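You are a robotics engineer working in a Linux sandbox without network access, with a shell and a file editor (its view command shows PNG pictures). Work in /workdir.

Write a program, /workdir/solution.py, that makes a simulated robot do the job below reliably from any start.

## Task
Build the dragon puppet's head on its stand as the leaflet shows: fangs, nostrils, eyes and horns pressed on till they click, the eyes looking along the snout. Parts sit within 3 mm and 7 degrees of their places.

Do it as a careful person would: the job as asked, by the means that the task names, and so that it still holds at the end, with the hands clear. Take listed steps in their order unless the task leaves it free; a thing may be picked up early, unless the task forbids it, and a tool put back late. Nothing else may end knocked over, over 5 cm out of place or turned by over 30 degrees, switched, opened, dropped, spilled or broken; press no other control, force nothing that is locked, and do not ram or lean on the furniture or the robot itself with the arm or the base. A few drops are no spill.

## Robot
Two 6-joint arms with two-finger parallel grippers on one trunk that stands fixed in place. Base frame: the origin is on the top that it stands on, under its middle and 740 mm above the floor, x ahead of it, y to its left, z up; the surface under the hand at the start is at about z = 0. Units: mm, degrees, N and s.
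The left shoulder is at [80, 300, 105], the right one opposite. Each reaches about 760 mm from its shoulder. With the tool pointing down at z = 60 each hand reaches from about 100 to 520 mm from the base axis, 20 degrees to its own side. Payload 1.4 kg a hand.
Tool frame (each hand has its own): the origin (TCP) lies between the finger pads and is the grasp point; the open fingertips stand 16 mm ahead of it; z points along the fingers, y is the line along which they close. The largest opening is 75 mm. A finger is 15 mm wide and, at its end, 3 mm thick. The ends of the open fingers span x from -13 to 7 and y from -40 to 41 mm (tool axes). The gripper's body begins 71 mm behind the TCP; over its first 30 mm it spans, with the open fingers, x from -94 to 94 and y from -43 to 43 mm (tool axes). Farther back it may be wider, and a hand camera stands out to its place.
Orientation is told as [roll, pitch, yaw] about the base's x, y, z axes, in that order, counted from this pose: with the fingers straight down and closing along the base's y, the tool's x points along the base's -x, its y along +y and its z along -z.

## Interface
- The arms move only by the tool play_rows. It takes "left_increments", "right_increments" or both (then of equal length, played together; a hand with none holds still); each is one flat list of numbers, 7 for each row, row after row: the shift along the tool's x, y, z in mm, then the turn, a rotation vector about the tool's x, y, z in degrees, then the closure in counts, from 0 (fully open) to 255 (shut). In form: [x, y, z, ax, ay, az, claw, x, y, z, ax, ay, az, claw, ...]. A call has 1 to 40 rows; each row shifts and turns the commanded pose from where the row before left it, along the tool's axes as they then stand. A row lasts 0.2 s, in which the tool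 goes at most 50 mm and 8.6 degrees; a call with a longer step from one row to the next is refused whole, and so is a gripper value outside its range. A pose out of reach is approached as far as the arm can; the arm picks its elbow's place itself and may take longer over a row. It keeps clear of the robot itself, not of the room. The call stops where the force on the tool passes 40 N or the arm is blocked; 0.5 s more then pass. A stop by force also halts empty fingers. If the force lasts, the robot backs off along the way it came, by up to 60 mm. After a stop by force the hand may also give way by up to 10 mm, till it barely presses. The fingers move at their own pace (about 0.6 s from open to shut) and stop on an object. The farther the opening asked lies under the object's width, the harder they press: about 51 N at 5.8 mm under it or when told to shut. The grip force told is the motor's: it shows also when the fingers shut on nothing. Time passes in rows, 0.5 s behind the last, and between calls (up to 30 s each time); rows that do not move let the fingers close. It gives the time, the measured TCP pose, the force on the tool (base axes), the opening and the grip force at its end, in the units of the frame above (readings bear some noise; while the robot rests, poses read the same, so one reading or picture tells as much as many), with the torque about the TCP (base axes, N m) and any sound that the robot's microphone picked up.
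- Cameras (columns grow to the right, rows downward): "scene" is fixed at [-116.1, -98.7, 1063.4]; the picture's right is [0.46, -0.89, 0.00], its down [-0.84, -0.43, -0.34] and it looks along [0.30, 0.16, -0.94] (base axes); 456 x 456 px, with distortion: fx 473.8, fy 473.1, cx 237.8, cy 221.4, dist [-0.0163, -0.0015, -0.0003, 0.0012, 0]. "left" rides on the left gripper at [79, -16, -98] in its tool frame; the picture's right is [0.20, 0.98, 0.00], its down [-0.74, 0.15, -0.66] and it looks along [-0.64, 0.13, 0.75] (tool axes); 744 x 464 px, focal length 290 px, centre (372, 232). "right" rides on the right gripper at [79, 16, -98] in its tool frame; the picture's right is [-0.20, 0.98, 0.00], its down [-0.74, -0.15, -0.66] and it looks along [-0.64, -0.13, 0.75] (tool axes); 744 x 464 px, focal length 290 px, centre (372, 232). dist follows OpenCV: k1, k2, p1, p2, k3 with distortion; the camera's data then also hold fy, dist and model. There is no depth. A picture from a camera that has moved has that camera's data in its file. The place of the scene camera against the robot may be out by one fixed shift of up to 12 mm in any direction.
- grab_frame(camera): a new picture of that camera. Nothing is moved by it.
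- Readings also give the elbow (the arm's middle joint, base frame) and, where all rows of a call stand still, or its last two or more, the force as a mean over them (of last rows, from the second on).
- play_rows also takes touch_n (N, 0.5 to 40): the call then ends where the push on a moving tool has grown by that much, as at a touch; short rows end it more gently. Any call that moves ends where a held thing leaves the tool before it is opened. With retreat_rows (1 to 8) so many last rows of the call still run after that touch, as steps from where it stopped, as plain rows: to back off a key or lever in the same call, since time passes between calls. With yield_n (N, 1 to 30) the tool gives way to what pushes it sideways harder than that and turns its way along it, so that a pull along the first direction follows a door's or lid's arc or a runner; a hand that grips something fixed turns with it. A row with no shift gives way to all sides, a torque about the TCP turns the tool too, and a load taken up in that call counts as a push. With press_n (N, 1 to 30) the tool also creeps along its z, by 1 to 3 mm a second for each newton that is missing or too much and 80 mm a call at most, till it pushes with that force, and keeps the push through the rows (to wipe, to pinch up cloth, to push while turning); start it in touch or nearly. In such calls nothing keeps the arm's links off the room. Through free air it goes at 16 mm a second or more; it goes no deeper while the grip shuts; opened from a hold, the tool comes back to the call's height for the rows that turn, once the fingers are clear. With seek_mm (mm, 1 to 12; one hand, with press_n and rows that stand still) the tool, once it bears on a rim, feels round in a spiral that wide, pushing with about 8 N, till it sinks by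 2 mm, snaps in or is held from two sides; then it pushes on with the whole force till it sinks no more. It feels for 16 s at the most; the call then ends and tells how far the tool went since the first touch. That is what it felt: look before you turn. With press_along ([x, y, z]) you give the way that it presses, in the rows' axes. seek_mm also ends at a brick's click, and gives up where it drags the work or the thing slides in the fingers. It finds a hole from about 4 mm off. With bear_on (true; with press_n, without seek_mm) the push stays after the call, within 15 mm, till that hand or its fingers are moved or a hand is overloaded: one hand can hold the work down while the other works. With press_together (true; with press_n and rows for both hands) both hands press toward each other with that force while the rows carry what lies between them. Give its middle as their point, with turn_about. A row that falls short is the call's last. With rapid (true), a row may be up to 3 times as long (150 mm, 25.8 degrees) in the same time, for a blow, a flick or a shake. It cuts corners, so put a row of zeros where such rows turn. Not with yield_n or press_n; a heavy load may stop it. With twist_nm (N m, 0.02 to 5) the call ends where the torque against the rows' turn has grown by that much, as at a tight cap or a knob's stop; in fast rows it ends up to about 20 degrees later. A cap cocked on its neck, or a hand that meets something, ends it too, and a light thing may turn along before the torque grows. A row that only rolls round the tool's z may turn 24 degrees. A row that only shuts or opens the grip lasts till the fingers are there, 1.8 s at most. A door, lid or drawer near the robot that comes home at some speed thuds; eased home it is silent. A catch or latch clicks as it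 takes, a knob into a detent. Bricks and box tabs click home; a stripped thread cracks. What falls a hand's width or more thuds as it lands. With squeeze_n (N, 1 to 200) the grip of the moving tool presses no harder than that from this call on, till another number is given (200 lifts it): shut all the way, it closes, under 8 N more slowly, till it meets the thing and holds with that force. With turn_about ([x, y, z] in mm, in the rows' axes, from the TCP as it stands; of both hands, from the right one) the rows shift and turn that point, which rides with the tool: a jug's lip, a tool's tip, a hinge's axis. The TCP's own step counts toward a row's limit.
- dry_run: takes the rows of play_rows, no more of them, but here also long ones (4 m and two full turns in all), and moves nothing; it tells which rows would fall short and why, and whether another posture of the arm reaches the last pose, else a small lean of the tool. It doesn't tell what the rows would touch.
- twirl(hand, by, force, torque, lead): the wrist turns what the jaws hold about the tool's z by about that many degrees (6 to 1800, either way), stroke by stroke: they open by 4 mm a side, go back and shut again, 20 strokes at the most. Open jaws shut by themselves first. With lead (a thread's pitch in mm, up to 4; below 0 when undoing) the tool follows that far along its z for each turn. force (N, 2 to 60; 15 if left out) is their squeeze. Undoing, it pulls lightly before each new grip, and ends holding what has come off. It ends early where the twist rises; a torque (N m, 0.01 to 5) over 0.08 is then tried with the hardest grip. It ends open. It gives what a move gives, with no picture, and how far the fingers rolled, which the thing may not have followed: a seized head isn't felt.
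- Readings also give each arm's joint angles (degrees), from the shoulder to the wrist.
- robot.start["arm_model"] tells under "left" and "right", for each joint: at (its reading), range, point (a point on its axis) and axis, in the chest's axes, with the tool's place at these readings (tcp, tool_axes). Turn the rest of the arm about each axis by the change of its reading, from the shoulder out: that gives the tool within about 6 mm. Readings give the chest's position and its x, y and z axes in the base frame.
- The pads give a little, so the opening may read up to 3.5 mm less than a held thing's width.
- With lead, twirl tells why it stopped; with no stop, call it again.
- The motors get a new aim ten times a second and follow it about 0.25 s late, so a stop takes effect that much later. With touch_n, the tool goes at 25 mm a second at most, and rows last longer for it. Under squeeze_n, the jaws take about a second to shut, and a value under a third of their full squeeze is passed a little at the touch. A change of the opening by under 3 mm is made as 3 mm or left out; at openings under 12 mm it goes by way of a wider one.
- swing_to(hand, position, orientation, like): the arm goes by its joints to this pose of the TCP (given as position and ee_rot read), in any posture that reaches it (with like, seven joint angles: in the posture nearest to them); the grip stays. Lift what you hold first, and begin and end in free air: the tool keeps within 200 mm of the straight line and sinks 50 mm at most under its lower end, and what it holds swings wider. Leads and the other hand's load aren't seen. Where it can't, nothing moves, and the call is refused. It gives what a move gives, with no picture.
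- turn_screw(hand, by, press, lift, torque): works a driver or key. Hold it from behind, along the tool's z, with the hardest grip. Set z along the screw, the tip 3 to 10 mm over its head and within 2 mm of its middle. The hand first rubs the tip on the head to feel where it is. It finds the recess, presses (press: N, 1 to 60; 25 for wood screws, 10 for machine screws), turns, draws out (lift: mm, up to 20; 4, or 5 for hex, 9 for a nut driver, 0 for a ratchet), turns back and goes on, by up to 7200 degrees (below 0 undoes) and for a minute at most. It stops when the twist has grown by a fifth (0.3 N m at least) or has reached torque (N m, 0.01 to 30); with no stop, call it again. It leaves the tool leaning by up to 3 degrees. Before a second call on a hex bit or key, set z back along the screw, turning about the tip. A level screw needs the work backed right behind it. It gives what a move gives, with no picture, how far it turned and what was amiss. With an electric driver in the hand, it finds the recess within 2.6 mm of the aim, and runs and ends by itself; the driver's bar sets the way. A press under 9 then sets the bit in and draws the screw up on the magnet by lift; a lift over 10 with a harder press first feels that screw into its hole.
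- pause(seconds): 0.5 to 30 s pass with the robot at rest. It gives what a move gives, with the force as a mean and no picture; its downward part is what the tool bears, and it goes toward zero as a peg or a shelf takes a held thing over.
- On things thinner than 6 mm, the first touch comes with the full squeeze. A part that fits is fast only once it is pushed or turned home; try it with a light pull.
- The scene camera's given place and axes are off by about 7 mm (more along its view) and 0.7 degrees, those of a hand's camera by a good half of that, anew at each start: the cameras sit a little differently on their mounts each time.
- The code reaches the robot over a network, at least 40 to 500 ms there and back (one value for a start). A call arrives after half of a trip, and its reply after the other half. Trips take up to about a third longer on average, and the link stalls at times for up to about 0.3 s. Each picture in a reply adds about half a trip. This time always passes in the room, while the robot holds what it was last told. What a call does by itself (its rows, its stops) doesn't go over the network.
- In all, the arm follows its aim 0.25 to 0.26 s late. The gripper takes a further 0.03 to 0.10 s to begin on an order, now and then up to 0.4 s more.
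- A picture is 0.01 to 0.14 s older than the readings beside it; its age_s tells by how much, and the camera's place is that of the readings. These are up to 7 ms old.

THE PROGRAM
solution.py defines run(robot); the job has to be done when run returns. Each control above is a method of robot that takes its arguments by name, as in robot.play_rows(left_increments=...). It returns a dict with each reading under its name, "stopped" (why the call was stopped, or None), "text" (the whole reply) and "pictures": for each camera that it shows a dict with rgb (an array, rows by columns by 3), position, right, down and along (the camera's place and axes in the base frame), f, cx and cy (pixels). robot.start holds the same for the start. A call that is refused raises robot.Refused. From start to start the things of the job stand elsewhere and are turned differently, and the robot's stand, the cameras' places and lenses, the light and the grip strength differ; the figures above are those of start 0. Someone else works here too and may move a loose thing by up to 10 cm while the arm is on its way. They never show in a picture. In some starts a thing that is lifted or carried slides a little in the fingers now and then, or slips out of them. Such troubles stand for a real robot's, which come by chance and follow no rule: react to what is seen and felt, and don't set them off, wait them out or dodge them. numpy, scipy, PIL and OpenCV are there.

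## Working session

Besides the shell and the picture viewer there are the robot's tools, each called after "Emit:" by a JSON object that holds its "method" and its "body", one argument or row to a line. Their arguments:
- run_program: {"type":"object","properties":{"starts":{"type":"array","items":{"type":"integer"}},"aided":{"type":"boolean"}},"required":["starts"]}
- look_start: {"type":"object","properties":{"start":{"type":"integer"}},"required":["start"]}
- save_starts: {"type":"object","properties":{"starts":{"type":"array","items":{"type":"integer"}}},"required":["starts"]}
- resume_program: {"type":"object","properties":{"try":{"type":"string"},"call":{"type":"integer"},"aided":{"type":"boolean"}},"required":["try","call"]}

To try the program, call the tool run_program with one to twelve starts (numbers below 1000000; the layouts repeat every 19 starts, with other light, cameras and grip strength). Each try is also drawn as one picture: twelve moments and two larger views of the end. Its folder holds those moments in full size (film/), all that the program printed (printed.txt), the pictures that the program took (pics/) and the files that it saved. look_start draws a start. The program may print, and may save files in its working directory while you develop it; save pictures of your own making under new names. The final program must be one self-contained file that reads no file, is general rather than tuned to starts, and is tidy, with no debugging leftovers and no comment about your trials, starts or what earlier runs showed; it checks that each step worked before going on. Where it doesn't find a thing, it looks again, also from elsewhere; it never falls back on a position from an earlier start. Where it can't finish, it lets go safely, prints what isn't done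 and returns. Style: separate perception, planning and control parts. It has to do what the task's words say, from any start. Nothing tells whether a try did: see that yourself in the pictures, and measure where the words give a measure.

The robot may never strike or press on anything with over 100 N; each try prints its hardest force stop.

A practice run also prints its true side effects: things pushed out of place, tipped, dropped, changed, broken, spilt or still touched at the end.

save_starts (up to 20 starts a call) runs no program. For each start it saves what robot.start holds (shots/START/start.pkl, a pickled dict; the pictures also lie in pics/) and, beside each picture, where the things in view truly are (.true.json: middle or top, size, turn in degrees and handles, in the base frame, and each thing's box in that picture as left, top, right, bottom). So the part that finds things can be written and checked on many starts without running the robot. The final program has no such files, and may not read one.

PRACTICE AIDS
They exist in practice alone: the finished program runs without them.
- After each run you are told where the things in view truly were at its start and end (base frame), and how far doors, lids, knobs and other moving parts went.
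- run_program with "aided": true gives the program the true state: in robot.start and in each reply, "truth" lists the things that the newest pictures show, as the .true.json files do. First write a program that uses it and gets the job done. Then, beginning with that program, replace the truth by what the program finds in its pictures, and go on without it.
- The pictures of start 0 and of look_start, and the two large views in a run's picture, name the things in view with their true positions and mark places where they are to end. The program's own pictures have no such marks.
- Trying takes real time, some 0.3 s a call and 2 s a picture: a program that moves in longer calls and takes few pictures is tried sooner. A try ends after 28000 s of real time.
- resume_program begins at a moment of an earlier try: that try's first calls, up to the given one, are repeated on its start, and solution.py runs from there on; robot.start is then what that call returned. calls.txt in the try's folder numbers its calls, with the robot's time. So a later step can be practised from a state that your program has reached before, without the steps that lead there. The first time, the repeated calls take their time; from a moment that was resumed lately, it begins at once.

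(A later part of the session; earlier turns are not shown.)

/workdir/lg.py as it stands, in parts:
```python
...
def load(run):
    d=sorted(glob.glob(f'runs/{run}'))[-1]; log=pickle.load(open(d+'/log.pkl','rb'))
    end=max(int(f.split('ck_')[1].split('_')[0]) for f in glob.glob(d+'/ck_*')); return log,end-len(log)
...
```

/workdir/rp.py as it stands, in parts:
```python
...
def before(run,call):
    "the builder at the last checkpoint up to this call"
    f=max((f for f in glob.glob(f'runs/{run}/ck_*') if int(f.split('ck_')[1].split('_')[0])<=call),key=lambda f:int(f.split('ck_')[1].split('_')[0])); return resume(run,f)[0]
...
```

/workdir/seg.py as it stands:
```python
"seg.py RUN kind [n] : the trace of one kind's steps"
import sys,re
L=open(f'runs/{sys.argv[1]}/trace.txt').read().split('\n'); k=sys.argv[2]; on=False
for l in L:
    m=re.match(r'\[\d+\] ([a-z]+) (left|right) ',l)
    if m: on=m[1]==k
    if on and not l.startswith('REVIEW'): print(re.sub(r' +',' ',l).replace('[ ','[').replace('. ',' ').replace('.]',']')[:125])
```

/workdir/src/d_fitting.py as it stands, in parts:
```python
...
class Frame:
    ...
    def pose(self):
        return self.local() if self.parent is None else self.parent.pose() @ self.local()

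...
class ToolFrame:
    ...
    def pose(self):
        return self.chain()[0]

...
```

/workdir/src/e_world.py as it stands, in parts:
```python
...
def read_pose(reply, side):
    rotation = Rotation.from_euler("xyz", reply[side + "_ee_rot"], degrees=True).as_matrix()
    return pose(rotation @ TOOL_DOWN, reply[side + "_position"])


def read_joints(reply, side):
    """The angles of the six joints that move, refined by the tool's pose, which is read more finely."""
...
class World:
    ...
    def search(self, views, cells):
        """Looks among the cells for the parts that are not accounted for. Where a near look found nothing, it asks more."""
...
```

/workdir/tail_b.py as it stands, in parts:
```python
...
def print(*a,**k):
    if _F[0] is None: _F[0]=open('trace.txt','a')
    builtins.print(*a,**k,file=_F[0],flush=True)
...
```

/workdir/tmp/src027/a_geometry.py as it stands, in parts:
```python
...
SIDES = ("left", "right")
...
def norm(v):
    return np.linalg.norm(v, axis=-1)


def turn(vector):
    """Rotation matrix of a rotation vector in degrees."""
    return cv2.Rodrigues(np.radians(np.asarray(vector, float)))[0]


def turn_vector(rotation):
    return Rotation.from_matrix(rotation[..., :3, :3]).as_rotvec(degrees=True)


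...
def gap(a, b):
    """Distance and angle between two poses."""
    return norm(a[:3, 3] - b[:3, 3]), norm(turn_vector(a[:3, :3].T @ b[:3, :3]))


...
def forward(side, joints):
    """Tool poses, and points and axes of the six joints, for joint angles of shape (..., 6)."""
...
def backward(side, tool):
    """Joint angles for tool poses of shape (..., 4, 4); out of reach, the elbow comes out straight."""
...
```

```bash
cd /workdir && export OMP_NUM_THREADS=1 OPENBLAS_NUM_THREADS=1; cat > tmp/f2.py <<'E'
import sys; from rp import *
run,lo,hi,side=sys.argv[1],int(sys.argv[2]),int(sys.argv[3]),sys.argv[4]
b=before(run,lo); r=b.rig.robot; a=b.arms[side]; T=forward(side,a.aim)[0]
for i in range(r.n-r.first,hi-r.first):
    name,k,rep=r.log[i]
    if side+'_increments' in k:
        for row in np.array(k[side+'_increments']).reshape(-1,7): T=T@pose(turn(row[3:6]),row[:3])
        j=read_joints(rep,side); M=read_pose(rep,side)
        print(i+r.first+1,(backward(side,T)-j).round(1),(T-M)[:3,3].round(1),turn_vector(T[:3,:3]@M[:3,:3].T).round(1),j.round(),np.round(rep[side+'_contact_force']))
E
PYTHONPATH=.:$PYTHONPATH python3 tmp/f2.py 027_start19 563 600 right;  PYTHONPATH=.:$PYTHONPATH python3 tmp/f2.py 027_start19 760 800 right | cut -c1-170
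```

```text
565 [ 0.2 -0.1 -0.4  0.2  0.2 -0.2] [-0.6  1.8  2.6] [ 0.1 -0.2  0.4] [ 78.  13. 104.  63. 122. -98.] [-0.  1.  1.]
569 [-1.5  1.1 -2.6  1.6 -2.2 -1.2] [4.4 2.5 0.4] [-0.1  2.4 -0.4] [  75.   15.   99.   67.  117. -100.] [-0. -1. -0.]
570 [-2.9  1.8 -3.9  2.6 -4.  -2.1] [ 9.   1.3 -0.8] [-0.1  4.3 -1.1] [  75.   15.   99.   67.  117. -100.] [-0. -2. -1.]
571 [-3.9  2.3 -4.9  3.1 -5.1 -2.7] [12.4  1.2 -1.3] [ 0.   5.3 -1.5] [  75.   15.   99.   67.  118. -100.] [ 0. -1.  0.]
572 [-4.   2.8 -5.5  3.5 -5.3 -2.9] [12.9  1.8 -2.4] [-0.4  5.7 -1.6] [  75.   15.  100.   67.  118. -101.] [-1. -1. -0.]
575 [-3.8  2.4 -5.1  3.3 -5.1 -2.6] [12.   1.2 -1.7] [-0.1  5.4 -1.7] [  75.   16.  100.   67.  118. -101.] [-0. -2. -1.]
576 [-3.8  2.3 -5.2  3.3 -5.2 -2.6] [11.7  1.6 -0.6] [ 0.1  5.5 -1.7] [  75.   15.  100.   67.  118. -101.] [-0.  1. -1.]
577 [-3.9  2.5 -5.3  3.5 -5.2 -2.7] [12.1  1.5 -1.2] [-0.2  5.6 -1.6] [  75.   16.  100.   67.  118. -101.] [-0. -2. -0.]
578 [-3.8  2.5 -5.3  3.5 -5.2 -2.5] [11.7  1.2 -1.2] [-0.1  5.6 -1.8] [  75.   16.  100.   66.  118. -101.] [ 1.  0. -1.]
581 [-4.   2.2 -5.6  3.6 -5.4 -2.6] [12.4  1.5  1. ] [ 0.3  5.7 -1.9] [  75.   15.  100.   66.  118. -101.] [-1.  1. -1.]
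582 [-3.9  2.6 -5.4  3.6 -5.  -2.6] [12.4  1.2 -1.2] [-0.3  5.4 -1.7] [  75.   16.  100.   67.  118. -101.] [-1. -1.  0.]
583 [-4.   2.3 -5.5  3.5 -5.4 -2.8] [12.3  2.   0.1] [ 0.2  5.7 -1.7] [  75.   16.  100.   67.  118. -101.] [-1. -0.  0.]
584 [-4.   2.3 -5.5  3.5 -5.3 -2.6] [12.5  2.   0.2] [ 0.2  5.6 -1.9] [  75.   16.  100.   67.  118. -101.] [ 0.  0. -1.]
587 [-3.9  2.1 -5.2  3.2 -5.1 -2.7] [12.6  2.1  0.8] [ 0.3  5.4 -1.6] [  75.   15.  101.   65.  119. -101.] [ 0.  0. -1.]
588 [-3.9  2.2 -5.3  3.5 -5.2 -2.5] [12.4  0.9 -0.1] [ 0.   5.5 -1.9] [  75.   15.  101.   65.  119. -101.] [-0.  1. -1.]
589 [-3.9  2.3 -5.   3.1 -5.3 -2.7] [12.   1.5 -1.8] [ 0.   5.6 -1.6] [  75.   16.  100.   66.  119. -101.] [ 0. -1. -1.]
590 [-4.   2.4 -5.6  3.8 -5.3 -2.6] [12.4  1.2  0.1] [-0.1  5.6 -1.8] [  75.   15.  101.   65.  119. -101.] [-1.  0.  0.]
593 [-4.5  2.9 -6.   3.3 -5.4 -3. ] [16.3  2.9 -0.8] [ 0.4  5.6 -1.9] [  74.   15.  100.   66.  119. -102.] [-2. -2. -1.]
594 [-4.   2.9 -5.5  3.3 -5.4 -2.8] [13.1  2.7 -3.2] [-0.1  5.8 -1.7] [  74.   16.  100.   65.  119. -102.] [ 0. -0.  1.]
595 [-4.3  2.3 -5.7  3.3 -5.4 -3.2] [14.8  2.4  0.7] [ 0.5  5.7 -1.7] [  74.   16.  102.   65.  119. -102.] [ 0.  1. -0.]
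596 [-4.4  2.8 -6.2  3.2 -5.5 -2.8] [16.   4.   0.4] [ 0.8  5.6 -2. ] [  74.   15.  101.   66.  119. -102.] [-1. -1. -1.]
599 [-4.   1.5 -5.1  3.  -5.6 -3.1] [11.4  3.8  2.2] [ 0.7  5.8 -1.6] [  77.   14.  106.   63.  120. -100.] [1. 2. 0.]
600 [-4.5  2.3 -5.7  3.3 -5.7 -3.2] [14.9  2.3 -0. ] [ 0.4  6.  -1.8] [  75.   15.  102.   65.  120. -101.] [-1. -0. -1.]
763 [-4.2  2.8 -8.   5.6 -6.5 -2.9] [14.9  7.   6.8] [ 0.2  6.6 -1.4] [ 82.  36.  80.  63. 105. -65.] [-1. -0.  0.]
765 [-4.   3.2 -7.5  4.5 -7.4 -3. ] [11.7  8.8 -1.8] [-0.1  7.6 -1.4] [ 85.  37.  81.  63. 110. -64.] [-1. -1.  4.]
766 [-4.5  3.2 -7.6  3.8 -7.  -3.3] [16.7 10.4 -0.9] [ 0.6  7.1 -1.6] [ 84.  37.  80.  64. 109. -68.] [-1. -1.  4.]
767 [-4.7  3.3 -7.5  3.8 -7.2 -3. ] [17.   9.9 -1.7] [ 0.8  7.2 -2. ] [ 84.  37.  80.  65. 109. -69.] [-2.  1.  5.]
768 [-4.9  3.8 -6.9  1.6 -7.8 -3.1] [18.6 14.7 -8.9] [ 1.9  7.6 -2.1] [ 84.  37.  81.  64. 109. -67.] [-3. -2.  6.]
769 [-4.7  3.8 -7.4  3.5 -7.8 -2.9] [16.  10.5 -6.5] [ 0.6  7.8 -1.9] [ 83.  37.  81.  62. 109. -68.] [-3. -2.  5.]
770 [-4.   1.4 -8.1  5.4 -7.  -3. ] [11.8  9.7 13.3] [ 1.   7.1 -1.6] [ 87.  38.  81.  66. 113. -65.] [ 1. -2.  0.]
771 [14.9  7.7 -8.3  3.9 16.3  5.5] [37.   3.5 -2.2] [ 0.4  6.3 -1.6] [-58. -20.  75.  68.  72.  -7.] [ 1. -0.  2.]
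772 [14.8  8.1 -8.6  4.2 16.3  5.5] [37.   2.4 -2.8] [ 0.6  6.4 -1.7] [-58. -21.  75.  68.  72.  -7.] [ 0. -1. -0.]
773 [13.9  9.1 -8.9  4.9 15.   5.7] [37.2  3.3 -5.3] [ 0.9  6.7 -1.6] [-51. -22.  76.  68.  78.  -2.] [-1.  0. -1.]
781 [13.8  9.1 -8.8  4.9 15.   5.6] [37.1  3.1 -5.5] [ 0.9  6.7 -1.6] [-51. -22.  76.  68.  78.  -2.] [-0. -1. -0.]
782 [-5.  -0.2 -5.4  1.9 -6.8 -4.7] [15.9  9.1 14.2] [ 0.6  6.7 -1.4] [ 90.  24.  99.  57. 137. 103.] [-1.  1. -0.]
784 [-4.5  0.3 -5.5  2.4 -6.2 -4.1] [14.8  8.4 12.1] [ 0.5  6.2 -1.6] [ 87.  28.  97.  57. 138.  99.] [-1.  2.  1.]
785 [-4.9  0.9 -6.6  3.3 -7.1 -3.7] [14.8  8.7 14.2] [ 1.2  6.9 -1.6] [ 83.  24.  97.  58. 132.  94.] [-0. -0. -1.]
786 [-4.7  1.4 -6.5  3.4 -7.1 -3.6] [13.7  8.5 10.8] [ 0.7  6.9 -1.7] [ 83.  25.  97.  58. 132.  94.] [ 1. -1. -1.]
787 [-4.7  1.1 -6.6  3.4 -7.2 -3.5] [13.6  9.  12.4] [ 1.1  7.1 -1.8] [ 83.  25.  97.  57. 132.  94.] [ 0. -1. -1.]
789 [-5.   2.5 -5.6  3.1 -7.  -2.8] [15.8  4.  -0.8] [-0.5  7.  -2.4] [ 82.  24.  99.  53. 132.  92.] [-2.  0.  5.]
791 [-4.4  1.9 -6.4  3.4 -7.5 -2.6] [11.4  9.   6.4] [ 0.9  7.3 -2. ] [ 81.  25.  98.  54. 132.  93.] [-1. -1.  0.]
792 [-4.3  1.9 -6.2  2.8 -8.8 -3.1] [ 7.6 10.9  3.4] [ 1.1  8.6 -1.6] [ 81.  25.  98.  55. 134.  92.] [ 0. -2.  1.]
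793 [-4.1  2.  -6.3  3.7 -9.  -2.3] [6.  9.2 2.7] [ 0.8  8.8 -1.6] [ 81.  25.  98.  52. 134.  92.] [-0. -1.  2.]
794 [-4.3  2.  -6.2  4.2 -9.  -3.1] [5.6 5.7 2. ] [-0.2  9.1 -1.3] [ 81.  25.  98.  53. 134.  93.] [ 0. -2.  1.]
795 [-4.3  2.  -6.2  4.6 -8.4 -2.9] [7.  4.1 2.9] [-0.6  8.6 -1.5] [ 81.  25.  98.  53. 133.  93.] [0. 1. 4.]
796 [-4.2  2.  -6.   1.5 -8.7 -2.8] [ 7.7 15.5  2.3] [ 2.4  8.3 -1.7] [ 81.  25.  98.  56. 134.  93.] [-0. -0.  4.]
797 [-4.6  0.5 -6.3  2.4 -6.6 -5. ] [12.8  9.8 13.1] [ 0.5  6.9 -1.5] [ 87.  26.  96.  64. 137. 100.] [ 1. -1.  0.]
798 [-4.1  3.3 -8.8  5.6 -6.8 -1.7] [16.7  6.5  6. ] [ 0.3  6.5 -1.7] [ 79.  36.  79.  56. 133.  70.] [-1.  0. -1.]
800 [-4.9  2.2 -6.7  6.4 -7.   2.1] [18.6  7.6  9. ] [ 0.4  6.5 -1.5] [ 79.  10. 118.   8. 113.  21.] [-0.  0.  0.]
```

```bash
cd /workdir && export OMP_NUM_THREADS=1 OPENBLAS_NUM_THREADS=1; cat > tmp/f3.py <<'E'
import sys,re; from rp import *
from lg import load
short=[]
for run in sorted(glob.glob('runs/027_*')):
    log,first=load(run[5:]); out=[]
    for s in SIDES:
        T=None; last=None; ev=[]
        for i,(name,k,rep) in enumerate(log,first+1):
            if name!='play_rows': continue
            M=read_pose(rep,s)
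            if T is None: T=M
            elif s+'_increments' in k:
                for row in np.array(k[s+'_increments']).reshape(-1,7): T=T@pose(turn(row[3:6]),row[:3])
                if rep['stopped'] or 'out of reach' in rep['text']:
                    T=M; m=re.search(r'would meet the (\w+).*short by (\S+) mm and (\S+) deg',rep['text'])
                    if m: short.append((m[1][0],float(m[2]),float(m[3])))
                    ev.append(f'R{i}'); last=0; continue
                a=gap(T,M)[1]
                if np.linalg.norm(rep[s+'_contact_force'])<2.5 and np.linalg.norm(np.array(k[s+'_increments']).reshape(-1,7)[:,:3],axis=1).sum()>100:
                    if last is None or abs(a-last)>1.2: ev.append(f'{i}:{a:.1f}'); last=a
        print(run[14:],s[0],*ev[1:])
print(sorted(short,key=lambda t:t[1])[:30])
E
PYTHONPATH=.:$PYTHONPATH python3 tmp/f3.py | cut -c1-330
```

```text
19 l 354:2.1 373:0.4 R1027 R1028 R1029
19 r 594:6.0 815:7.4 R1221 1232:2.1 1264:0.5
21 l
21 r 683:1.7 721:0.4
22 l
22 r
23 l
23 r
24 l 565:3.0 587:0.5
24 r 588:1.7 617:0.1 R1471 1476:4.2 R1662 1666:4.5
25 l R911 R912 R913
25 r
26 l
26 r R311 R312 R348 R349 R350 R407 R408 R409 410:2.1 413:0.5 R432 R433 R434 R438 R439 R440 R481 R482 R483 R489 R490 R491 R583 R584 R585 586:1.5 R642 R643 R644 R646 R647 R648 R649 R650 R651 R652 724:1.8 R727 R728 R729 R741 R742 R743 R842 R843 R844 R851 R852 R853 854:2.0 R887 R888 R889
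28 l 936:1.8 R940
28 r
30 l
30 r
31 l
31 r
33 l
33 r
37 l
37 r
[('r', 3.0, 0.0), ('r', 3.0, 0.0), ('o', 3.0, 0.0), ('r', 3.0, 2.0), ('o', 3.0, 1.0), ('r', 4.0, 0.0), ('r', 4.0, 0.0), ('r', 4.0, 0.0), ('o', 4.0, 3.0), ('r', 4.0, 0.0), ('r', 4.0, 0.0), ('r', 4.0, 0.0), ('r', 4.0, 0.0), ('r', 4.0, 2.0), ('r', 4.0, 0.0), ('r', 4.0, 0.0), ('r', 4.0, 0.0), ('r', 4.0, 0.0), ('r', 5.0, 0.0), ('r', 
```

```bash
cd /workdir && export OMP_NUM_THREADS=1 OPENBLAS_NUM_THREADS=1; cat > tmp/f4.py <<'E'
import sys,re,glob; import numpy as np
from lg import load
for run in sorted(glob.glob('runs/02[567]_*')):
    try: log,first=load(run[5:])
    except Exception as e: continue
    P=[]
    for i,(name,k,r) in enumerate(log,first+1):
        T=r.get('truth') or []; T=T['things'] if isinstance(T,dict) else T
        for t in T:
            if 'stand' in t['name']:
                p=(*t['centre'][:2],t.get('yaw',t.get('turn')))
                if not P or np.abs(np.subtract(p,P[-1][1])).max()>1.5: P.append((i,p))
    if len(P)>1: print(run[5:],P)
E
PYTHONPATH=.:$PYTHONPATH python3 tmp/f4.py | cut -c1-300; python3 lg.py 027_start24 562 567; sed -n 1,60p devlog.py
```

```text
562 l 3 0mm [506.8 241.3  36.6] o 21.7 F [ 1. -0.  1.]   
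563 l 11 22mm [502.7 241.4  50.9] o 21.7 F [ 0.  1. -2.]   
564 pic l
565 l 40 490mm [326.   51.9 317.1] o 21.7 F [ 1.  1. -2.]   
566 l 14 261mm [223.9  23.   91.9] o 21.7 F [-0. -0. -0.]   
567 pic l


import pickle,io,base64,zlib,os,traceback,time
np.set_printoptions(suppress=True,linewidth=190,precision=2)
class Recorder:
    def __init__(s,robot,n=0): s._r=robot; s.start=robot.start; s.Refused=robot.Refused; s.log=[]; s.n=n
    def __getattr__(s,name):
        f=getattr(s._r,name)
        def g(**k):
            d=f(**k); s.n+=1; s.log.append((name,k,{a:(b if a!='pictures' else {c:{x:y for x,y in p.items() if x!='rgb'} for c,p in b.items()}) for a,b in d.items()})); return d
        return g
def _named():
    d={k:v for k,v in globals().items() if isinstance(v,(type,Shape))}
    d.update({'S'+k:v for k,v in SHAPES.items()}); d.update({f'T{k}':v for k,v in enumerate(SEATS)}); return d
def dump_state(b,extra=None):
    ids={id(v):k for k,v in _named().items()}; ids[id(b.rig.robot)]='robot'
    class P(pickle.Pickler):
        def persistent_id(s,o): return ids.get(id(o))
    f=io.BytesIO(); P(f).dump((b,extra,b.rig.robot.n,RANDOM.bit_generator.state)); return zlib.compress(f.getvalue())
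def load_state(data,robot):
    d=_named(); d['robot']=robot
    class U(pickle.Unpickler):
        def persistent_load(s,k): return d[k]
    b,extra,n,rs=U(io.BytesIO(zlib.decompress(data))).load(); robot.n=n; RANDOM.bit_generator.state=rs; return b,extra
def checkpoint(b,name,extra=None): open(f'ck_{b.rig.robot.n}_{name}.bin','wb').write(dump_state(b,extra))
def overlay(view,found,centre,r,s,text=''):
    im=(255*(np.clip(view.image,0,255)/255.)**.7).astype(np.uint8)[:,:,::-1]
    c=np.clip(np.round(centre),r,view.size-r).astype(int); im=cv2.resize(im[c[1]-r:c[1]+r,c[0]-r:c[0]+r],(s,s),interpolation=cv2.INTER_CUBIC); k=s/(2*r)
    for o in found:
        if o.view is not view: continue
        px=view.project(apply(o.body.pose(),o.local))[0]
        for u,t,a in zip(px,o.trust,o.agreeing()):
            cv2.circle(im,tuple(np.round(((u-c+r+.5)*k-.5)*4).astype(int)),3,(0,255,0) if a else (0,255,255) if t>0 else (0,0,255),-1,cv2.LINE_AA,2)
    im=np.ascontiguousarray(im[::-1,::-1]); cv2.putText(im,text,(3,12),0,.42,(255,255,255),1,cv2.LINE_AA); return im
def say(b,*a): print(f'[{b.rig.robot.n}]',*a)
def instrument(b):
    fit=World.fit
    def f(w,views,bodies,*a,**k):
        found=fit(w,views,bodies,*a,**k); n=b.rig.robot.n
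        for i,v in enumerate(views):
            if not hasattr(v,'shown'): v.shown=n,i
            if v.shown[0]!=n or not v.loads+bodies: continue
            t=(v.loads+bodies)[0]; px,d=v.project(t.centre()); r=int(np.clip(v.focal/max(d,30)*(t.shape.radius*1.1+14),40,230))
            ag=' '.join(f'{o.body.kind[:3]}{agreement([o])*100:.0f}' for o in found if o.view is v and o.body.kind!='finger')
            cv2.imwrite(f'ov_{n:04d}_{v.shown[1]}.jpg',overlay(v,found,px,r,330,f'{n} {v.tool.errors.side[0]} {ag}'))
        return found
    World.fit=f
def begin(robot):
    r=Recorder(robot)
    if 'STATE' in globals(): b,extra=load_state(base64.b64decode(STATE),r)
    else: b,extra=Builder(r),None
    instrument(b); return b,extra
def guarded(f):
    def run(robot):
        b,extra=begin(robot); t=time.process_time()
        try: f(b,extra)
        except Exception: print(traceback.format_exc()[-900:]); print(b.rig.robot.log[-1][2]['text'][:600] if b.rig.robot.log else '')
        finally:
            checkpoint(b,'end'); pickle.dump(b.rig.robot.log,open('log.pkl','wb')); print('cpu',round(time.process_time()-t),'calls',b.rig.robot.n)
    return run
```

```bash
cd /workdir && export OMP_NUM_THREADS=1 OPENBLAS_NUM_THREADS=1; cat > tmp/f5.py <<'E'
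import sys,re,glob; import numpy as np
from lg import load
for run in sorted(glob.glob('runs/02[567]_*')):
    try: log,first=load(run[5:])
    except Exception as e: continue
    last={}; tcp=[]; ev=[]
    for i,(name,k,r) in enumerate(log,first+1):
        if name=='play_rows': tcp+=[(i,*r[s+'_position']) for s in ('left','right')]
        T=r.get('truth') or []; T=T['things'] if isinstance(T,dict) else T
        if name!='grab_frame': continue
        names=[t['name'] for t in T]
        for t in T:
            n=t['name']
            if names.count(n)>1: continue
            p=np.array(t['centre'],float)
            if n in last and np.linalg.norm(p-last[n][1])>15 and max(p[2],last[n][1][2])<60:
                A=np.array([x[1:] for x in tcp if x[0]>=last[n][0]-1]).reshape(-1,3)
                d=np.linalg.norm(A-last[n][1],axis=1).min() if len(A) else 999
                if d>45: ev.append(f"{n}@{last[n][0]}-{i} by{np.linalg.norm(p-last[n][1]):.0f} hand{d:.0f}")
            last[n]=(i,p)
    print(run[5:],*ev[:6])
print(sorted(set(last)))
E
PYTHONPATH=.:$PYTHONPATH python3 tmp/f5.py | cut -c1-300
```

```text
025_start1
025_start10
025_start13
025_start15
025_start16
025_start17
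025_start2 lower jaw@48-52 by30 hand63
025_start3 purple ear@30-35 by50 hand193 purple ear@35-49 by50 hand177 purple ear@82-312 by50 hand290 purple ear@316-382 by50 hand258 purple ear@382-384 by50 hand348 purple ear@474-484 by50 hand66
025_start5 yellow locking pin@1016-1025 by21 hand183
025_start7 red tongue@224-227 by92 hand52 dragon skull@1791-1797 by18 hand92 dragon skull@1797-1809 by17 hand68 lower jaw@1821-1835 by37 hand88 dragon skull@1821-1835 by51 hand66
025_start8
025_start9 yellow horn@1123-1127 by101 hand107
026_start15
026_start7 red tongue@245-252 by22 hand54
027_start19 round eye@18-35 by97 hand138 round eye@54-58 by97 hand397 round eye@58-62 by97 hand376 round eye@70-72 by97 hand340 round eye@72-90 by97 hand376 yellow locking pin@525-532 by20 hand47
027_start21
027_start22
027_start23 red tongue@111-114 by20 hand54
027_start24
027_start25
027_start26 yellow locking pin@955-962 by23 hand49 yellow locking pin@962-964 by152 hand50 yellow locking pin@1041-1044 by19 hand51
027_start28 purple ear@33-41 by50 hand173 yellow locking pin@564-571 by23 hand48 purple ear@707-803 by50 hand49
027_start30 round eye@60-69 by161 hand221 round eye@90-93 by161 hand373 round eye@93-97 by161 hand451 round eye@131-134 by161 hand373 round eye@134-137 by161 hand443 round eye@137-141 by161 hand373
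027_start31
027_start33 dragon skull@548-551 by15 hand67
027_start37 lower jaw@50-52 by30 hand65 lower jaw@64-70 by18 hand63
['dragon skull', 'lower jaw', 'orange snout crest', 'red neck frill', 'red tongue', 'round eye', 'yellow horn', 'yellow locking pin']
```

```bash
cd /workdir && python3 seg.py 027_start24 horn | cut -c1-150 | grep -v JUMP | head -90
```

```text
[1267] horn right ground 5.1 lean 35 48 w 16.0 25.0 at [153 -214 9] to [313 -140 11]
[1298] horn left seat 1.2 lean 30 30 w 16.0 30.0 at [309 -140 10] to [399 36 142]
[1321] found [0.58 0.44] [-0.1 -1.1 0 0 -0.2 -1 ]
[1339] aligned [-0.4 0.9 9.5] [0.6 -1 -0.1] F [-1 -1 -1] 
[1340] lowered [-0.3 0 1.2] [-0.1 0.1 0.1] F [1 -1 3] 
[1342] inserted [-0.2 -0.1 1.5] [-0.2 -0.7 0.2] F [1 -1 3] 
[1346] pressed [-0.9 0.1 0.6] [0.1 -0.7 -0 ] F [1 -1 0] ['snap']
 l7@157.4 l12@156.8 l18@155.2 l1@157.0
CHECK horn 0.61 [0.7 0 0 -0.1 -0.2 -0.8] 1.0 [0.6 -0.6 4.5 -2.7 -3.4 -0.6]
[1359] horn right ground 3.7 lean 0 12 w 16.0 30.0 at [209 -218 19] to [165 6 10]
[1390] horn left seat 1.4 lean 8 90 w 16.0 30.0 at [164 6 10] to [365 35 142]
[1409] found [0.2 0.58] [0 0.3 0.6 0.5 0 -1.5]
[1418] aligned [0 -0.3 9.9] [0.6 -0 0 ] F [-0 1 -1] 
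[1421] wiggled [-0.7 -1 4.5] [-0.6 1.2 0.1] F [0 1 1] 
[1422] lowered [-1.2 -1.4 4.7] [-0.9 1.3 0.2] F [0 0 2] 
[1424] inserted [-0.4 0 5.2] [-0.4 2.5 1 ] F [0 0 2] 
CHECK horn 0.59 [0.7 2.1 -0.5 2 -1.2 4.3] 5.5 [-0.4 -1.8 -0.1 0.3 0.7 -2.1]
[1428] horn right seat 4.0 lean 51 51 w 16.0 25.0 at [358 39 143] to [358 39 139]
CHECK horn 0.56 [0.3 -0.4 0 1.1 0.2 -1.6] 2.2 [0.4 0 2 0.8 -1.9 0.5]
[1451] horn right seat 4.2 lean 90 90 w 16.0 30.0 at [362 40 143] to [362 40 143]
[1471] EVENT None stopped in row 8 (right hand): the arm was blocked; the commanded pose is now the measured one
[1473] EVENT thud None
horn: the right arm was stopped: stopped in row 8 (right hand): the arm was blocked; the commanded pose is now the measured o
[1474] horn right seat 4.8 lean 44 44 w 16.0 25.0 at [362 40 143] to [362 40 143]
CHECK horn 0.02 [-0.1 0.2 0 -1.3 -0.6 0 ] 1.5 [0.1 0.6 2.1 -0.3 0.3 0.7]
CHECK horn 0.03 [-2.6 -0.4 0.1 1.3 -4.9 -0.6] 6.3 [-1.4 -0.1 1.9 0.8 -0.7 1.2]
[1502] FORGET horn
horn: the horn is not in the grip
[1519] SWEPT 7
 missing {}
[1526] horn right seat 5.6 lean 15 90 w 16.0 25.0 at [300 -17 19] to [360 40 143]
horn: the right arm has met something
[1540] horn right ground 7.0 lean 14 15 w 16.0 30.0 at [299 -16 19] to [135 101 10]
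horn: the right arm has met something
[1554] horn right ground 10.1 lean 10 10 w 16.0 25.0 at [302 -16 19] to [132 80 10]
horn: the right arm has met something
[1568] NUDGE horn right [278 2 15] [-25 21 0]
[1591] horn left seat 3.2 lean 44 56 w 16.0 25.0 at [273 7 19] to [360 40 143]
[1617] found [0.7 0.71] [0.1 0.6 0.1 0.6 -0.1 -0.8]
[1629] aligned [-0.1 -0.2 9.2] [-0 0 0] F [0 -1 -1] 
[1630] lowered [0 -0.5 1.4] [-0.3 0.2 0 ] F [-2 -1 2] 
[1632] inserted [-0.1 -0.4 1.7] [-0.4 0.1 0 ] F [-2 -1 2] 
CHECK horn 0.62 [-0.9 0.1 0.2 -0 -0.1 1.2] 1.5 [1 -0.6 2.9 -1.6 -7.2 -1.4]
[1636] horn right seat 5.0 lean 58 58 w 16.0 30.0 at [368 37 142] to [368 37 141]
[1662] EVENT None stopped in row 6 (right hand): the arm was blocked (hand on something outside); the commanded pose is now t
horn: the right arm was stopped: stopped in row 6 (right hand): the arm was blocked (hand on something outside); the commande
[1665] horn left seat 4.8 lean 89 89 w 16.0 30.0 at [368 37 141] to [368 37 141]
[1681] pressed [-3.6 -1.3 1.2] [-0.7 0.5 -0.5] F [1 0 -0] ['snap']
 r7@165.4 r12@163.6 r15@161.5 r20@154.5 r26@152.1 r30@150.3 r4@166.9 r11@158.3 r15@156.6 r20@154.8 r24@150.6 r29@146.1 r4@161
CHECK horn 0.82 [-2.1 0.6 -0.2 -4.1 -4.6 1.2] 7.2 [1 -1.2 0.6 -1.1 -3 -2.9]
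```

```bash
cd /workdir && cat src/d_fitting.py
```

```text
# ======================================================================
# Perception: fitting outlines to the edges in pictures
# ======================================================================

class Unknown:
    """Numbers to be estimated, with what is believed of them beforehand."""

    def __init__(self, spread, expected=0.0):
        spread = np.asarray(spread, float)
        self.weight = np.diag(spread ** -2.0)
        self.expected = expected + np.zeros(len(spread))
        self.value = self.expected.copy()
        self.covariance = np.diag(spread ** 2.0)

    def hold(self, loosening):
        """Takes the estimate as the belief from now on, less sure by the given spread."""
        self.expected = self.value.copy()
        self.weight = np.linalg.inv(self.covariance + np.diag(np.square(loosening)))


def twists(axes, points):
    """Motion (turn, shift of the origin) for one degree about each axis through its point."""
    return np.radians(np.vstack([axes.T, np.cross(points, axes).T]))


def slides(axes):
    return np.vstack([np.zeros((3, len(axes))), axes.T])


class Frame:
    """A pose that may ride on a parent, and may be off by an unknown turn about a pivot and a shift."""

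    def __init__(self, nominal, error=None, pivot=(0, 0, 0), parent=None):
        self.nominal, self.error, self.parent = nominal, error, parent
        self.pivot = apply(nominal, pivot)

    def local(self):
        if self.error is None:
            return self.nominal
        return shifted(turned_about(self.nominal, turn(self.error.value[:3]), self.pivot), self.error.value[3:])

    def pose(self):
        return self.local() if self.parent is None else self.parent.pose() @ self.local()

    def rates(self):
        """For each unknown, how the frame moves with it."""
        out = [] if self.parent is None else self.parent.rates()
        if self.error is not None:
            above = np.eye(4) if self.parent is None else self.parent.pose()
            axes = above[:3, :3].T
            pivot = apply(above, self.pivot + self.error.value[3:])
            out = out + [(self.error, np.hstack([twists(axes, pivot), slides(axes)]))]
        return out


class ArmErrors:
    """How an arm and its camera truly lie against their readings."""

    def __init__(self, side, mount):
        self.side, self.mount = side, mount
        self.offsets = Unknown([1.5, 1.5, 1.5, 4.0, 3.0, 6.0])
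        self.footing = Unknown([1.0, 1.0, 0.01, 15.0, 15.0, 10.0])
        self.sag = Unknown([0.001, 0.02, 0.02, 0.08, 0.08, 0.001], [0, 0.04, 0.03, 0.25, 0.25, 0])
        self.slack = Unknown([0.05, 0.03, 0.001, 0.07, 0.07, 0.05], [0.11, 0.02, 0, 0.21, 0.2, 0.02])
        self.flange = Unknown([0.7, 0.7, 0.7])
        self.seating = Unknown([0.4, 0.4, 0.4, 4.0, 4.0, 4.0])
        self.ground = Frame(np.eye(4), self.footing, arm_base(side))
        self.unknowns = [self.offsets, self.footing, self.sag, self.slack, self.flange, self.seating]

    def loading(self, joints, headings=0.0):
        """Each joint's load, and to which side of its backlash (-1 to 1) the load or its last move has put it."""
        load = weight_torques(self.side, joints)
        return load, np.tanh(load / 0.25 - headings * np.array([3.0, 1.0, 0.0, 0.2, 0.2, 2.0]))

    def bend(self, load, lean):
        return self.offsets.value + self.sag.value * load + self.slack.value * lean

    def chain(self, true_joints):
        ground = self.ground.pose()
        tool, points, axes = forward(self.side, true_joints)
        return ground @ tool @ pose(None, self.flange.value), apply(ground, points), axes @ ground[:3, :3].T

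    def chain_at(self, joints):
        """Tool poses and joint places for readings of the joints."""
        return self.chain(joints + self.bend(*self.loading(joints)))

    def joints_for(self, tools, headings=0.0):
        """The readings at which the tool truly has these poses."""
        true_joints = backward(self.side, inverse(self.ground.pose()) @ tools @ pose(None, -self.flange.value))
        return true_joints - self.bend(*self.loading(true_joints - self.offsets.value - self.sag.value * weight_torques(self.side, true_joints), headings))


class ToolFrame:
    """The true pose of a tool at one reading of its joints."""

    def __init__(self, errors, joints, headings, play=0.0, spread=0.08):
        self.errors, self.joints, self.headings = errors, joints, headings
        self.load, self.lean = errors.loading(joints, headings)
        self.play = Unknown([spread] * 6, play)
        self.cache = None, None

    def chain(self):
        joints = self.joints + self.errors.bend(self.load, self.lean) + self.play.value
        key = np.r_[joints, self.errors.footing.value, self.errors.flange.value].tobytes()
        if self.cache[0] != key:
            self.cache = key, self.errors.chain(joints)
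        return self.cache[1]

    def pose(self):
        return self.chain()[0]

    def readings_for(self, tools):
        """The readings that take the tool from here through some nearby poses."""
        rough = self.errors.joints_for(tools, self.headings) - self.play.value
        headings, out = self.headings, []
        for before, after in zip([self.joints, *rough], rough):
            headings = np.clip(headings + (after - before) / 0.12, -1, 1)
            out.append(headings)
        return self.errors.joints_for(tools, np.array(out)) - self.play.value

    def rates(self):
        tool, points, axes = self.chain()
        e, joint = self.errors, twists(axes, points)
        return e.ground.rates() + [(e.offsets, joint), (e.sag, joint * self.load), (e.slack, joint * self.lean),
                                   (e.flange, slides(tool[:3, :3].T)), (self.play, joint)]


class Body:
    """A shape at a place.

    A part also has the merit with which it was recognised, and tells whether its pose is sure,
    on which seat it sits, how far it stands out of that and whether it is home there.
    """
    merit, sure, seat, rise, home = 0.0, True, None, 0.0, False

    def __init__(self, kind, shape, frame):
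        self.kind, self.shape, self.frame = kind, shape, frame

    def pose(self):
        return self.frame.pose()

    def centre(self):
        return apply(self.pose(), self.shape.centre)


def tint(colour):
    """Redness and blueness against green, and brightness, all as logarithms."""
    log = np.log(colour + 4.0)
    return np.stack([log[..., 0] - log[..., 1], log[..., 2] - log[..., 1], np.log(colour.mean(-1) + 4.0)], -1)


def likeness(tints, paint):
    """How much (0 to 1) tints look like a paint."""
    (red, blue), end, width, darkest, brightest = PAINTS[paint]
    a, b, light = tints[..., 0] - red, tints[..., 1] - blue, tints[..., 2]
    da, db = end[0] - red, end[1] - blue
    share = np.clip((a * da + b * db) / (da * da + db * db), 0, 1)
    beyond = np.maximum(0, np.maximum(math.log(darkest) - light, light - math.log(brightest + 4)))
    distance = ((a - share * da) ** 2 + (b - share * db) ** 2) / width ** 2 + (beyond / 0.3) ** 2
    return 1 / (1 + distance * distance * distance)


class View:
    """A picture with its camera's frame and the bodies that were there when it was taken."""

    def __init__(self, image, focal, middle, frame, bodies=(), tool=None):
        self.image, self.focal, self.middle = image, focal, np.asarray(middle, float)
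        self.frame, self.bodies, self.tool = frame, list(bodies), tool
        self.size, self.focus = np.array(image.shape[1::-1]), None

    def eye(self):
        return self.frame.pose()[:3, 3]

    def project(self, points, camera=None):
        """Pixels and depths of points."""
        camera = self.frame.pose() if camera is None else camera
        local = (np.asarray(points, float) - camera[:3, 3]) @ camera[:3, :3]
        return self.focal * local[..., :2] / np.maximum(local[..., 2:], 1.0) + self.middle, local[..., 2]

    def interest(self, points):
        """How much (0 to 1) each point matters: if the view has a focus, those near it matter most."""
        return 1.0 if self.focus is None else 0.1 + 0.9 / (1 + (norm(points - self.focus) / 35) ** 4)

    def frames(self, pixels, depth, border=4):
        return (depth > 15) & (pixels >= border).all(-1) & (pixels < self.size - 1 - border).all(-1)

    def colours(self, pixels):
        shape = pixels.shape[:-1]
        if not pixels.size:
            return np.zeros(shape + (3,), np.float32)
        maps = pixels.reshape(-1, shape[-1], 2).astype(np.float32)
        return cv2.remap(self.image, maps, None, cv2.INTER_LINEAR, borderMode=cv2.BORDER_REPLICATE).reshape(shape + (3,))


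def hidden(eye, points, placed, skip=None, owners=None):
    """Which points cannot be seen from eye; placed lists (shape, pose). A point's own hull is passed over."""
    out = np.zeros(len(points), bool)
    lengths = norm(points - eye)
    rays = (points - eye) / lengths[:, None]

    def near(centre, radius):
        along = np.clip(rays @ (centre - eye), 0, lengths)
        return norm(eye + rays * along[:, None] - centre) < radius

    for index, (shape, frame) in enumerate(placed):
        close = near(apply(frame, shape.centre), shape.radius) & ~out
        if not close.any():
            continue
        back = inverse(frame)
        local, local_eye = apply(back, points), apply(back, eye)
        for number, hull in enumerate(shape.hulls):
            test = close & ~out
            if len(shape.hulls) > 1:
                test &= near(apply(frame, hull.centre), hull.radius)
            if index == skip:
                test &= owners != number
            if test.any():
                out[test] = hull.blocks(local_eye, local[test])
    return out


def spread_over(lengths, step, most):
    """Evenly spread places on pieces of these lengths laid end to end: on which piece each is, and how far along it."""
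    ends = np.cumsum(np.r_[0, lengths])
    step = max(step, ends[-1] / most)
    along = np.arange(step / 2, ends[-1], step)
    piece = np.searchsorted(ends, along) - 1
    return piece, (along - ends[piece]) / lengths[piece]


class Outline:
    """Points on the visible outline of a body in a view, and the picture's edges next to them."""

    def __init__(self, view, body, placed, spacing=3.0, most=260):
        self.view, self.body = view, body
        camera, frame = view.frame.pose(), body.pose()
        eye = apply(inverse(frame), camera[:3, 3])
        features = body.shape.hulls + body.shape.marks
        pieces = [feature.outline(eye) + (number,) for number, feature in enumerate(features) if feature.paint]
        start, end, inside = (np.vstack([piece[k] for piece in pieces]) for k in range(3))
        owner = np.concatenate([np.full(len(piece[0]), piece[3]) for piece in pieces])
        sight = (start + end) / 2 - eye
        lengths = view.focal * norm(np.cross(end - start, sight)) / np.maximum((sight * sight).sum(1), 100.0)
        edge, share = spread_over(lengths, spacing / 2, 8 * most)
        local = start[edge] + (end - start)[edge] * share[:, None]
        points = apply(frame, local)
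        pixels, depth = view.project(points, camera)
        keep = np.unique(spread_over(view.frames(pixels, depth) * view.interest(points), 2.0, most)[0])
        start, end, inside, owner = (each[edge[keep]] for each in (start, end, inside, owner))
        local, points, pixels, depth = local[keep], points[keep], pixels[keep], depth[keep]
        outward = unit(np.cross(end - start, local - eye))
        outward = (outward * np.where(((local - inside) * outward).sum(1) < 0, -1, 1)[:, None]) @ frame[:3, :3].T
        lifted = points + 1.2 * unit(camera[:3, 3] - points)
        aside = outward * (1.6 * depth / view.focal * (owner < len(body.shape.hulls)))[:, None]
        own = next((k for k, (shape, other) in enumerate(placed) if shape is body.shape and np.array_equal(other, frame)), None)
        shown = ~hidden(camera[:3, 3], np.vstack([lifted + aside, lifted - aside]), placed, own, np.tile(owner, 2)).reshape(2, -1).any(0)
        self.local, self.pixels = local[shown], pixels[shown]
        self.normals = unit((outward[shown] @ camera[:3, :3])[:, :2])
        self.paints = np.array([feature.paint or "" for feature in features])[owner[shown]]
        self.offsets, self.trust = np.zeros((2, shown.sum()))

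    def search(self, width):
        """Finds, across the outline, the likeliest edge that has the body's paint on its inner side."""
        if not len(self.local):
            return self
        grain = 0.5 if width < 7 else 1.0
        steps = np.arange(-math.ceil(width) - 3, math.ceil(width) + 3.01, grain)
        lines = self.pixels[:, None] + self.normals[:, None] * steps[:, None]
        along = (self.normals @ [[0, 1], [-1, 0]])[:, None] * 0.8
        colour = sum(self.view.colours(lines + k * along) for k in (-1, 0, 1)) / 3
        one, two = int(1 / grain), int(2 / grain)
        change = np.zeros_like(colour)
        change[:, one:-one] = colour[:, 2 * one:] - colour[:, :-2 * one]
        grey = change.mean(-1, keepdims=True)
        strength = np.sqrt(0.7 * grey[..., 0] ** 2 + ((change - grey) ** 2).sum(-1))
        tints, like = tint(colour), np.zeros(strength.shape)
        for paint in set(self.paints):
            like[self.paints == paint] = likeness(tints[self.paints == paint], paint)
        core, outer = slice(two, -two), like[:, 2 * two:].copy()
        # In the shade, white takes on the tint of the table.
        like[self.paints == "white"] += 0.35 * likeness(tints[self.paints == "white"], "shaded")
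        inner = np.minimum(np.maximum(like[:, :-2 * two], like[:, two - one:-two - one] * 0.5), 1)
        contrast = strength[:, core] / (colour[:, core].mean(-1) + 40)
        peak = ((strength[:, core] >= strength[:, two - 1:-two - 1])
                & (strength[:, core] > strength[:, two + 1:len(steps) - two + 1]))
        quality = peak * inner * (1 - 0.6 * outer) * contrast ** 2 / (contrast ** 2 + 0.1 ** 2)
        best = (quality * np.exp(-0.5 * (steps[core] / (0.7 * width)) ** 2)).argmax(1)
        rows = np.arange(len(best))
        low, mid, high = (strength[rows, best + two + k * one] for k in (-1, 0, 1))
        self.offsets = steps[best + two] + np.clip(0.5 * (low - high) / np.minimum(low - 2 * mid + high, -1e-6), -0.6, 0.6)
        self.trust = np.where(quality[rows, best] > 0.12, quality[rows, best], 0)
        self.targets = self.pixels + self.normals * self.offsets[:, None]
        return self

    def misfit(self):
        """How far the outline lies beyond the edges (pixels), and how that grows as the body moves."""
        camera = self.view.frame.pose()
        points = apply(self.body.pose(), self.local)
        pixels, depth = self.view.project(points, camera)
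        flat = (pixels - self.view.middle) / self.view.focal
        pull = np.c_[self.normals, -(self.normals * flat).sum(1)] * (self.view.focal / np.maximum(depth, 1))[:, None]
        pull = pull @ camera[:3, :3].T
        return ((pixels - self.targets) * self.normals).sum(1), np.c_[np.cross(points, pull), pull]

    def agreeing(self, within=1.2):
        return (self.trust > 0) & (np.abs(self.offsets) < within)


def outlines(view, bodies, width, **options):
    """The searched outlines of those bodies that show in the view. The ground hides only what lies deep in it."""
    placed = [(body.shape, shifted(body.pose(), -2.5 * Z * (body.kind in ("table", "mat")))) for body in view.bodies]
    camera, out = view.frame.pose(), []
    for body in bodies:
        if body not in view.bodies:
            continue
        local = apply(inverse(camera), body.centre())
        if (np.abs(local[:2]) - 1.6 * body.shape.radius < local[2] * view.size / view.focal * 0.55).all():
            outline = Outline(view, body, placed, **options)
            if len(outline.local):
                out.append(outline.search(width))
    return out


class Equations:
    """Normal equations of a least-squares step in some unknowns."""

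    def __init__(self, unknowns):
        self.unknowns = list({id(unknown): unknown for unknown in unknowns}.values())
        ends = np.cumsum([0] + [len(unknown.value) for unknown in self.unknowns])
        self.slots = {id(u): slice(a, b) for u, a, b in zip(self.unknowns, ends, ends[1:])}
        self.matrix, self.gradient = np.zeros((ends[-1], ends[-1])), np.zeros(ends[-1])
        for unknown in self.unknowns:
            slot = self.slots[id(unknown)]
            self.matrix[slot, slot] = unknown.weight
            self.gradient[slot] = unknown.weight @ (unknown.value - unknown.expected)

    def motion(self, frame):
        out = np.zeros((6, len(self.gradient)))
        for unknown, rate in frame.rates():
            if id(unknown) in self.slots:
                out[:, self.slots[id(unknown)]] += rate
        return out

    def add(self, misfit, rows, weights, motion):
        used = np.nonzero(np.abs(motion).max(0) > 1e-9)[0]
        motion, weighted = motion[:, used], rows.T * weights
        self.matrix[np.ix_(used, used)] += motion.T @ (weighted @ rows) @ motion
        self.gradient[used] += motion.T @ (weighted @ misfit)

    def solve(self):
        covariance = np.linalg.inv(self.matrix)
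        step = -covariance @ self.gradient
        for unknown in self.unknowns:
            slot = self.slots[id(unknown)]
            unknown.value = unknown.value + step[slot]
            unknown.covariance = covariance[slot, slot]


def edge_weights(outline, misfit, scale):
    """Weights of an outline's edges. Their errors are alike, so many count for less than their number."""
    weights = outline.trust / (1 + (misfit / scale) ** 2) ** 2
    return weights / (0.35 ** 2 + 0.1 * scale ** 2) / (1 + weights.sum() / 60)


def adjust(views, bodies, unknowns, widths=(6, 4, 2.5, 2), **options):
    """Moves the unknowns till the outlines of the bodies lie on the edges of the views."""
    found = []
    for width in widths:
        found = [outline for view in views for outline in outlines(view, bodies, width, **options)]
        for scale in (width, 0.6 * width, 0.4 * width):
            equations = Equations(unknowns)
            cameras = {id(view): equations.motion(view.frame) for view in views}
            for outline in found:
                misfit, rows = outline.misfit()
                motion = equations.motion(outline.body.frame) - cameras[id(outline.view)]
                equations.add(misfit, rows, edge_weights(outline, misfit, scale), motion)
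            equations.solve()
    for outline in found:
        outline.offsets = -outline.misfit()[0]
    return found


def best_start(views, bodies, error, starts, widths=(10, 6, 4, 2.5)):
    """Fits an error from several starts. Another than the first is believed only if it is clearly better."""
    believed, options = error.expected, []
    for start in starts:
        error.expected = error.value = believed + start
        found = adjust(views, bodies, [error], widths, most=150)
        options.append((sum((o.trust * o.agreeing() - 0.15).sum() for o in found), error.value))
    support, value = max(options, key=lambda option: option[0])
    if support > 1.3 * max(options[0][0], 0) + 6:
        error.expected = error.value = value
    else:
        error.expected, error.value = believed, options[0][1]


def gone(found, view, body):
    """Whether a view that should show a body shows nothing of it."""
    own = [outline for outline in found if outline.view is view and outline.body is body]
    return sum(len(outline.trust) for outline in own) > 15 and agreement(own) < 0.04


def agreement(found):
    """The share of the outlines that lies on edges of the right paint."""
    return sum((o.trust * o.agreeing()).sum() for o in found) / (2 + sum(len(o.trust) for o in found))
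```

```bash
cd /workdir && for r in 21 23 25 28; do echo "== $r"; grep -n -B2 -A1 "met something\|out of the\|does not go" runs/027_start$r/trace.txt | cut -c1-150 | head -40; done
```

```text
== 21
56-REVIEW fang50/0.0 fang49/0.0
57-[427] fang left ground 8.9 lean 1 1 w 12.0 17.5 at [198. 430.   6.] to [246. -23.  15.]
58:fang: the left arm has met something
59-REVIEW fang42/-0.0 fang39/-0.0
60-[445] fang left ground 11.4 lean 1 1 w 12.0 17.5 at [198. 430.   6.] to [248. -28.  15.]
61:fang: the left arm has met something
62-REVIEW fang49/-0.0 fang48/-0.0
== 23
155-REVIEW horn41/-0.1 pin19/0.1 horn43/-0.1
156-[1126] horn right ground 10.0 lean 23 23 w 16.0 21.5 at [ 369. -130.   20.] to [283. -11.  19.]
157:horn: the right arm has met something
158-REVIEW horn60/-0.1 pin28/0.1 horn61/-0.1
== 25
51-REVIEW fang40/0.0 eye8/1.0? fang40/0.0
52-[330] fang left ground 10.6 lean 4 14 w 17.9 23.4 at [190. 414.   7.] to [265.  78.  15.]
53:fang: the left arm has met something
54-REVIEW fang46/0.0 eye7/1.0? fang46/0.0
55-[347] fang left ground 8.2 lean 16 10 w 12.0 17.5 at [188. 416.   6.] to [303. 357.  15.]
56:fang: the left arm has met something
57-REVIEW fang40/0.0 eye8/0.3? fang41/0.0
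58-[364] fang left ground 9.8 lean 11 5 w 17.9 26.9 at [188. 417.   7.] to [135.  77.   6.]
59:fang: the left arm has met something
60-REVIEW fang42/0.0 eye8/1.0? fang41/0.0
--
110-REVIEW nostril40/1.0 nostril40/1.0
111-[744] nostril right ground 6.1 lean 1 0 w 15.8 29.8 at [ 182. -258.    0.] to [ 299. -103.    9.]
112:nostril: the right arm has met something
113-REVIEW nostril46/1.0 nostril46/1.0
== 28
67-REVIEW skull56/1.0 skull44/1.0
68-[506] skull left seat 0.6 lean 22 23 w 56.0 70.0 at [444. 389.  12.] to [375. 101.  85.]
69:skull: the left arm has met something
70-[523] skull left seat 3.3 lean 21 22 w 56.0 70.0 at [382. 118. 107.] to [375. 101.  85.]
--
114-[796]   lowered [ 0.9  1.  10.9] [ 0.2 -0.3 -0.1] F [ 0. -0.  0.] 
115-[798]   found [0.5  0.41] [ 0.4  0.  -0.5 -0.2 -0.  -0.7]
116:nostril: the nostril does not go in
117-[800] nostril left seat 0.9 lean 46 47 w 15.8 29.8 at [364. 211. 158.] to [364. 206. 123.]
--
129-[895]   lowered [-0.5 -0.7  6.3] [-0.4  0.2 -0.1] F [ 1. -0.  1.] 
130-[897]   found [0.65 0.5 ] [-0.1  0.3  0.1 -0.1  0.1 -0.4]
131:nostril: the nostril does not go in
132-[899] nostril left ground 4.6 lean 48 47 w 15.8 29.8 at [366. 205. 158.] to [310. 440.   9.]
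--
134-[915] nostril left seat 3.6 lean 8 9 w 15.8 29.8 at [303. 434.  10.] to [362. 207. 123.]
135-[939]   found [0.63 0.73] [-0.1 -0.4 -0.1  0.6  0.3 -1.1]
136:nostril: a pose is out of the left arm's reach
137-[944] nostril left seat 3.4 lean 59 7 w 15.8 29.8 at [252. 557. 381.] to [363. 207. 124.]
```

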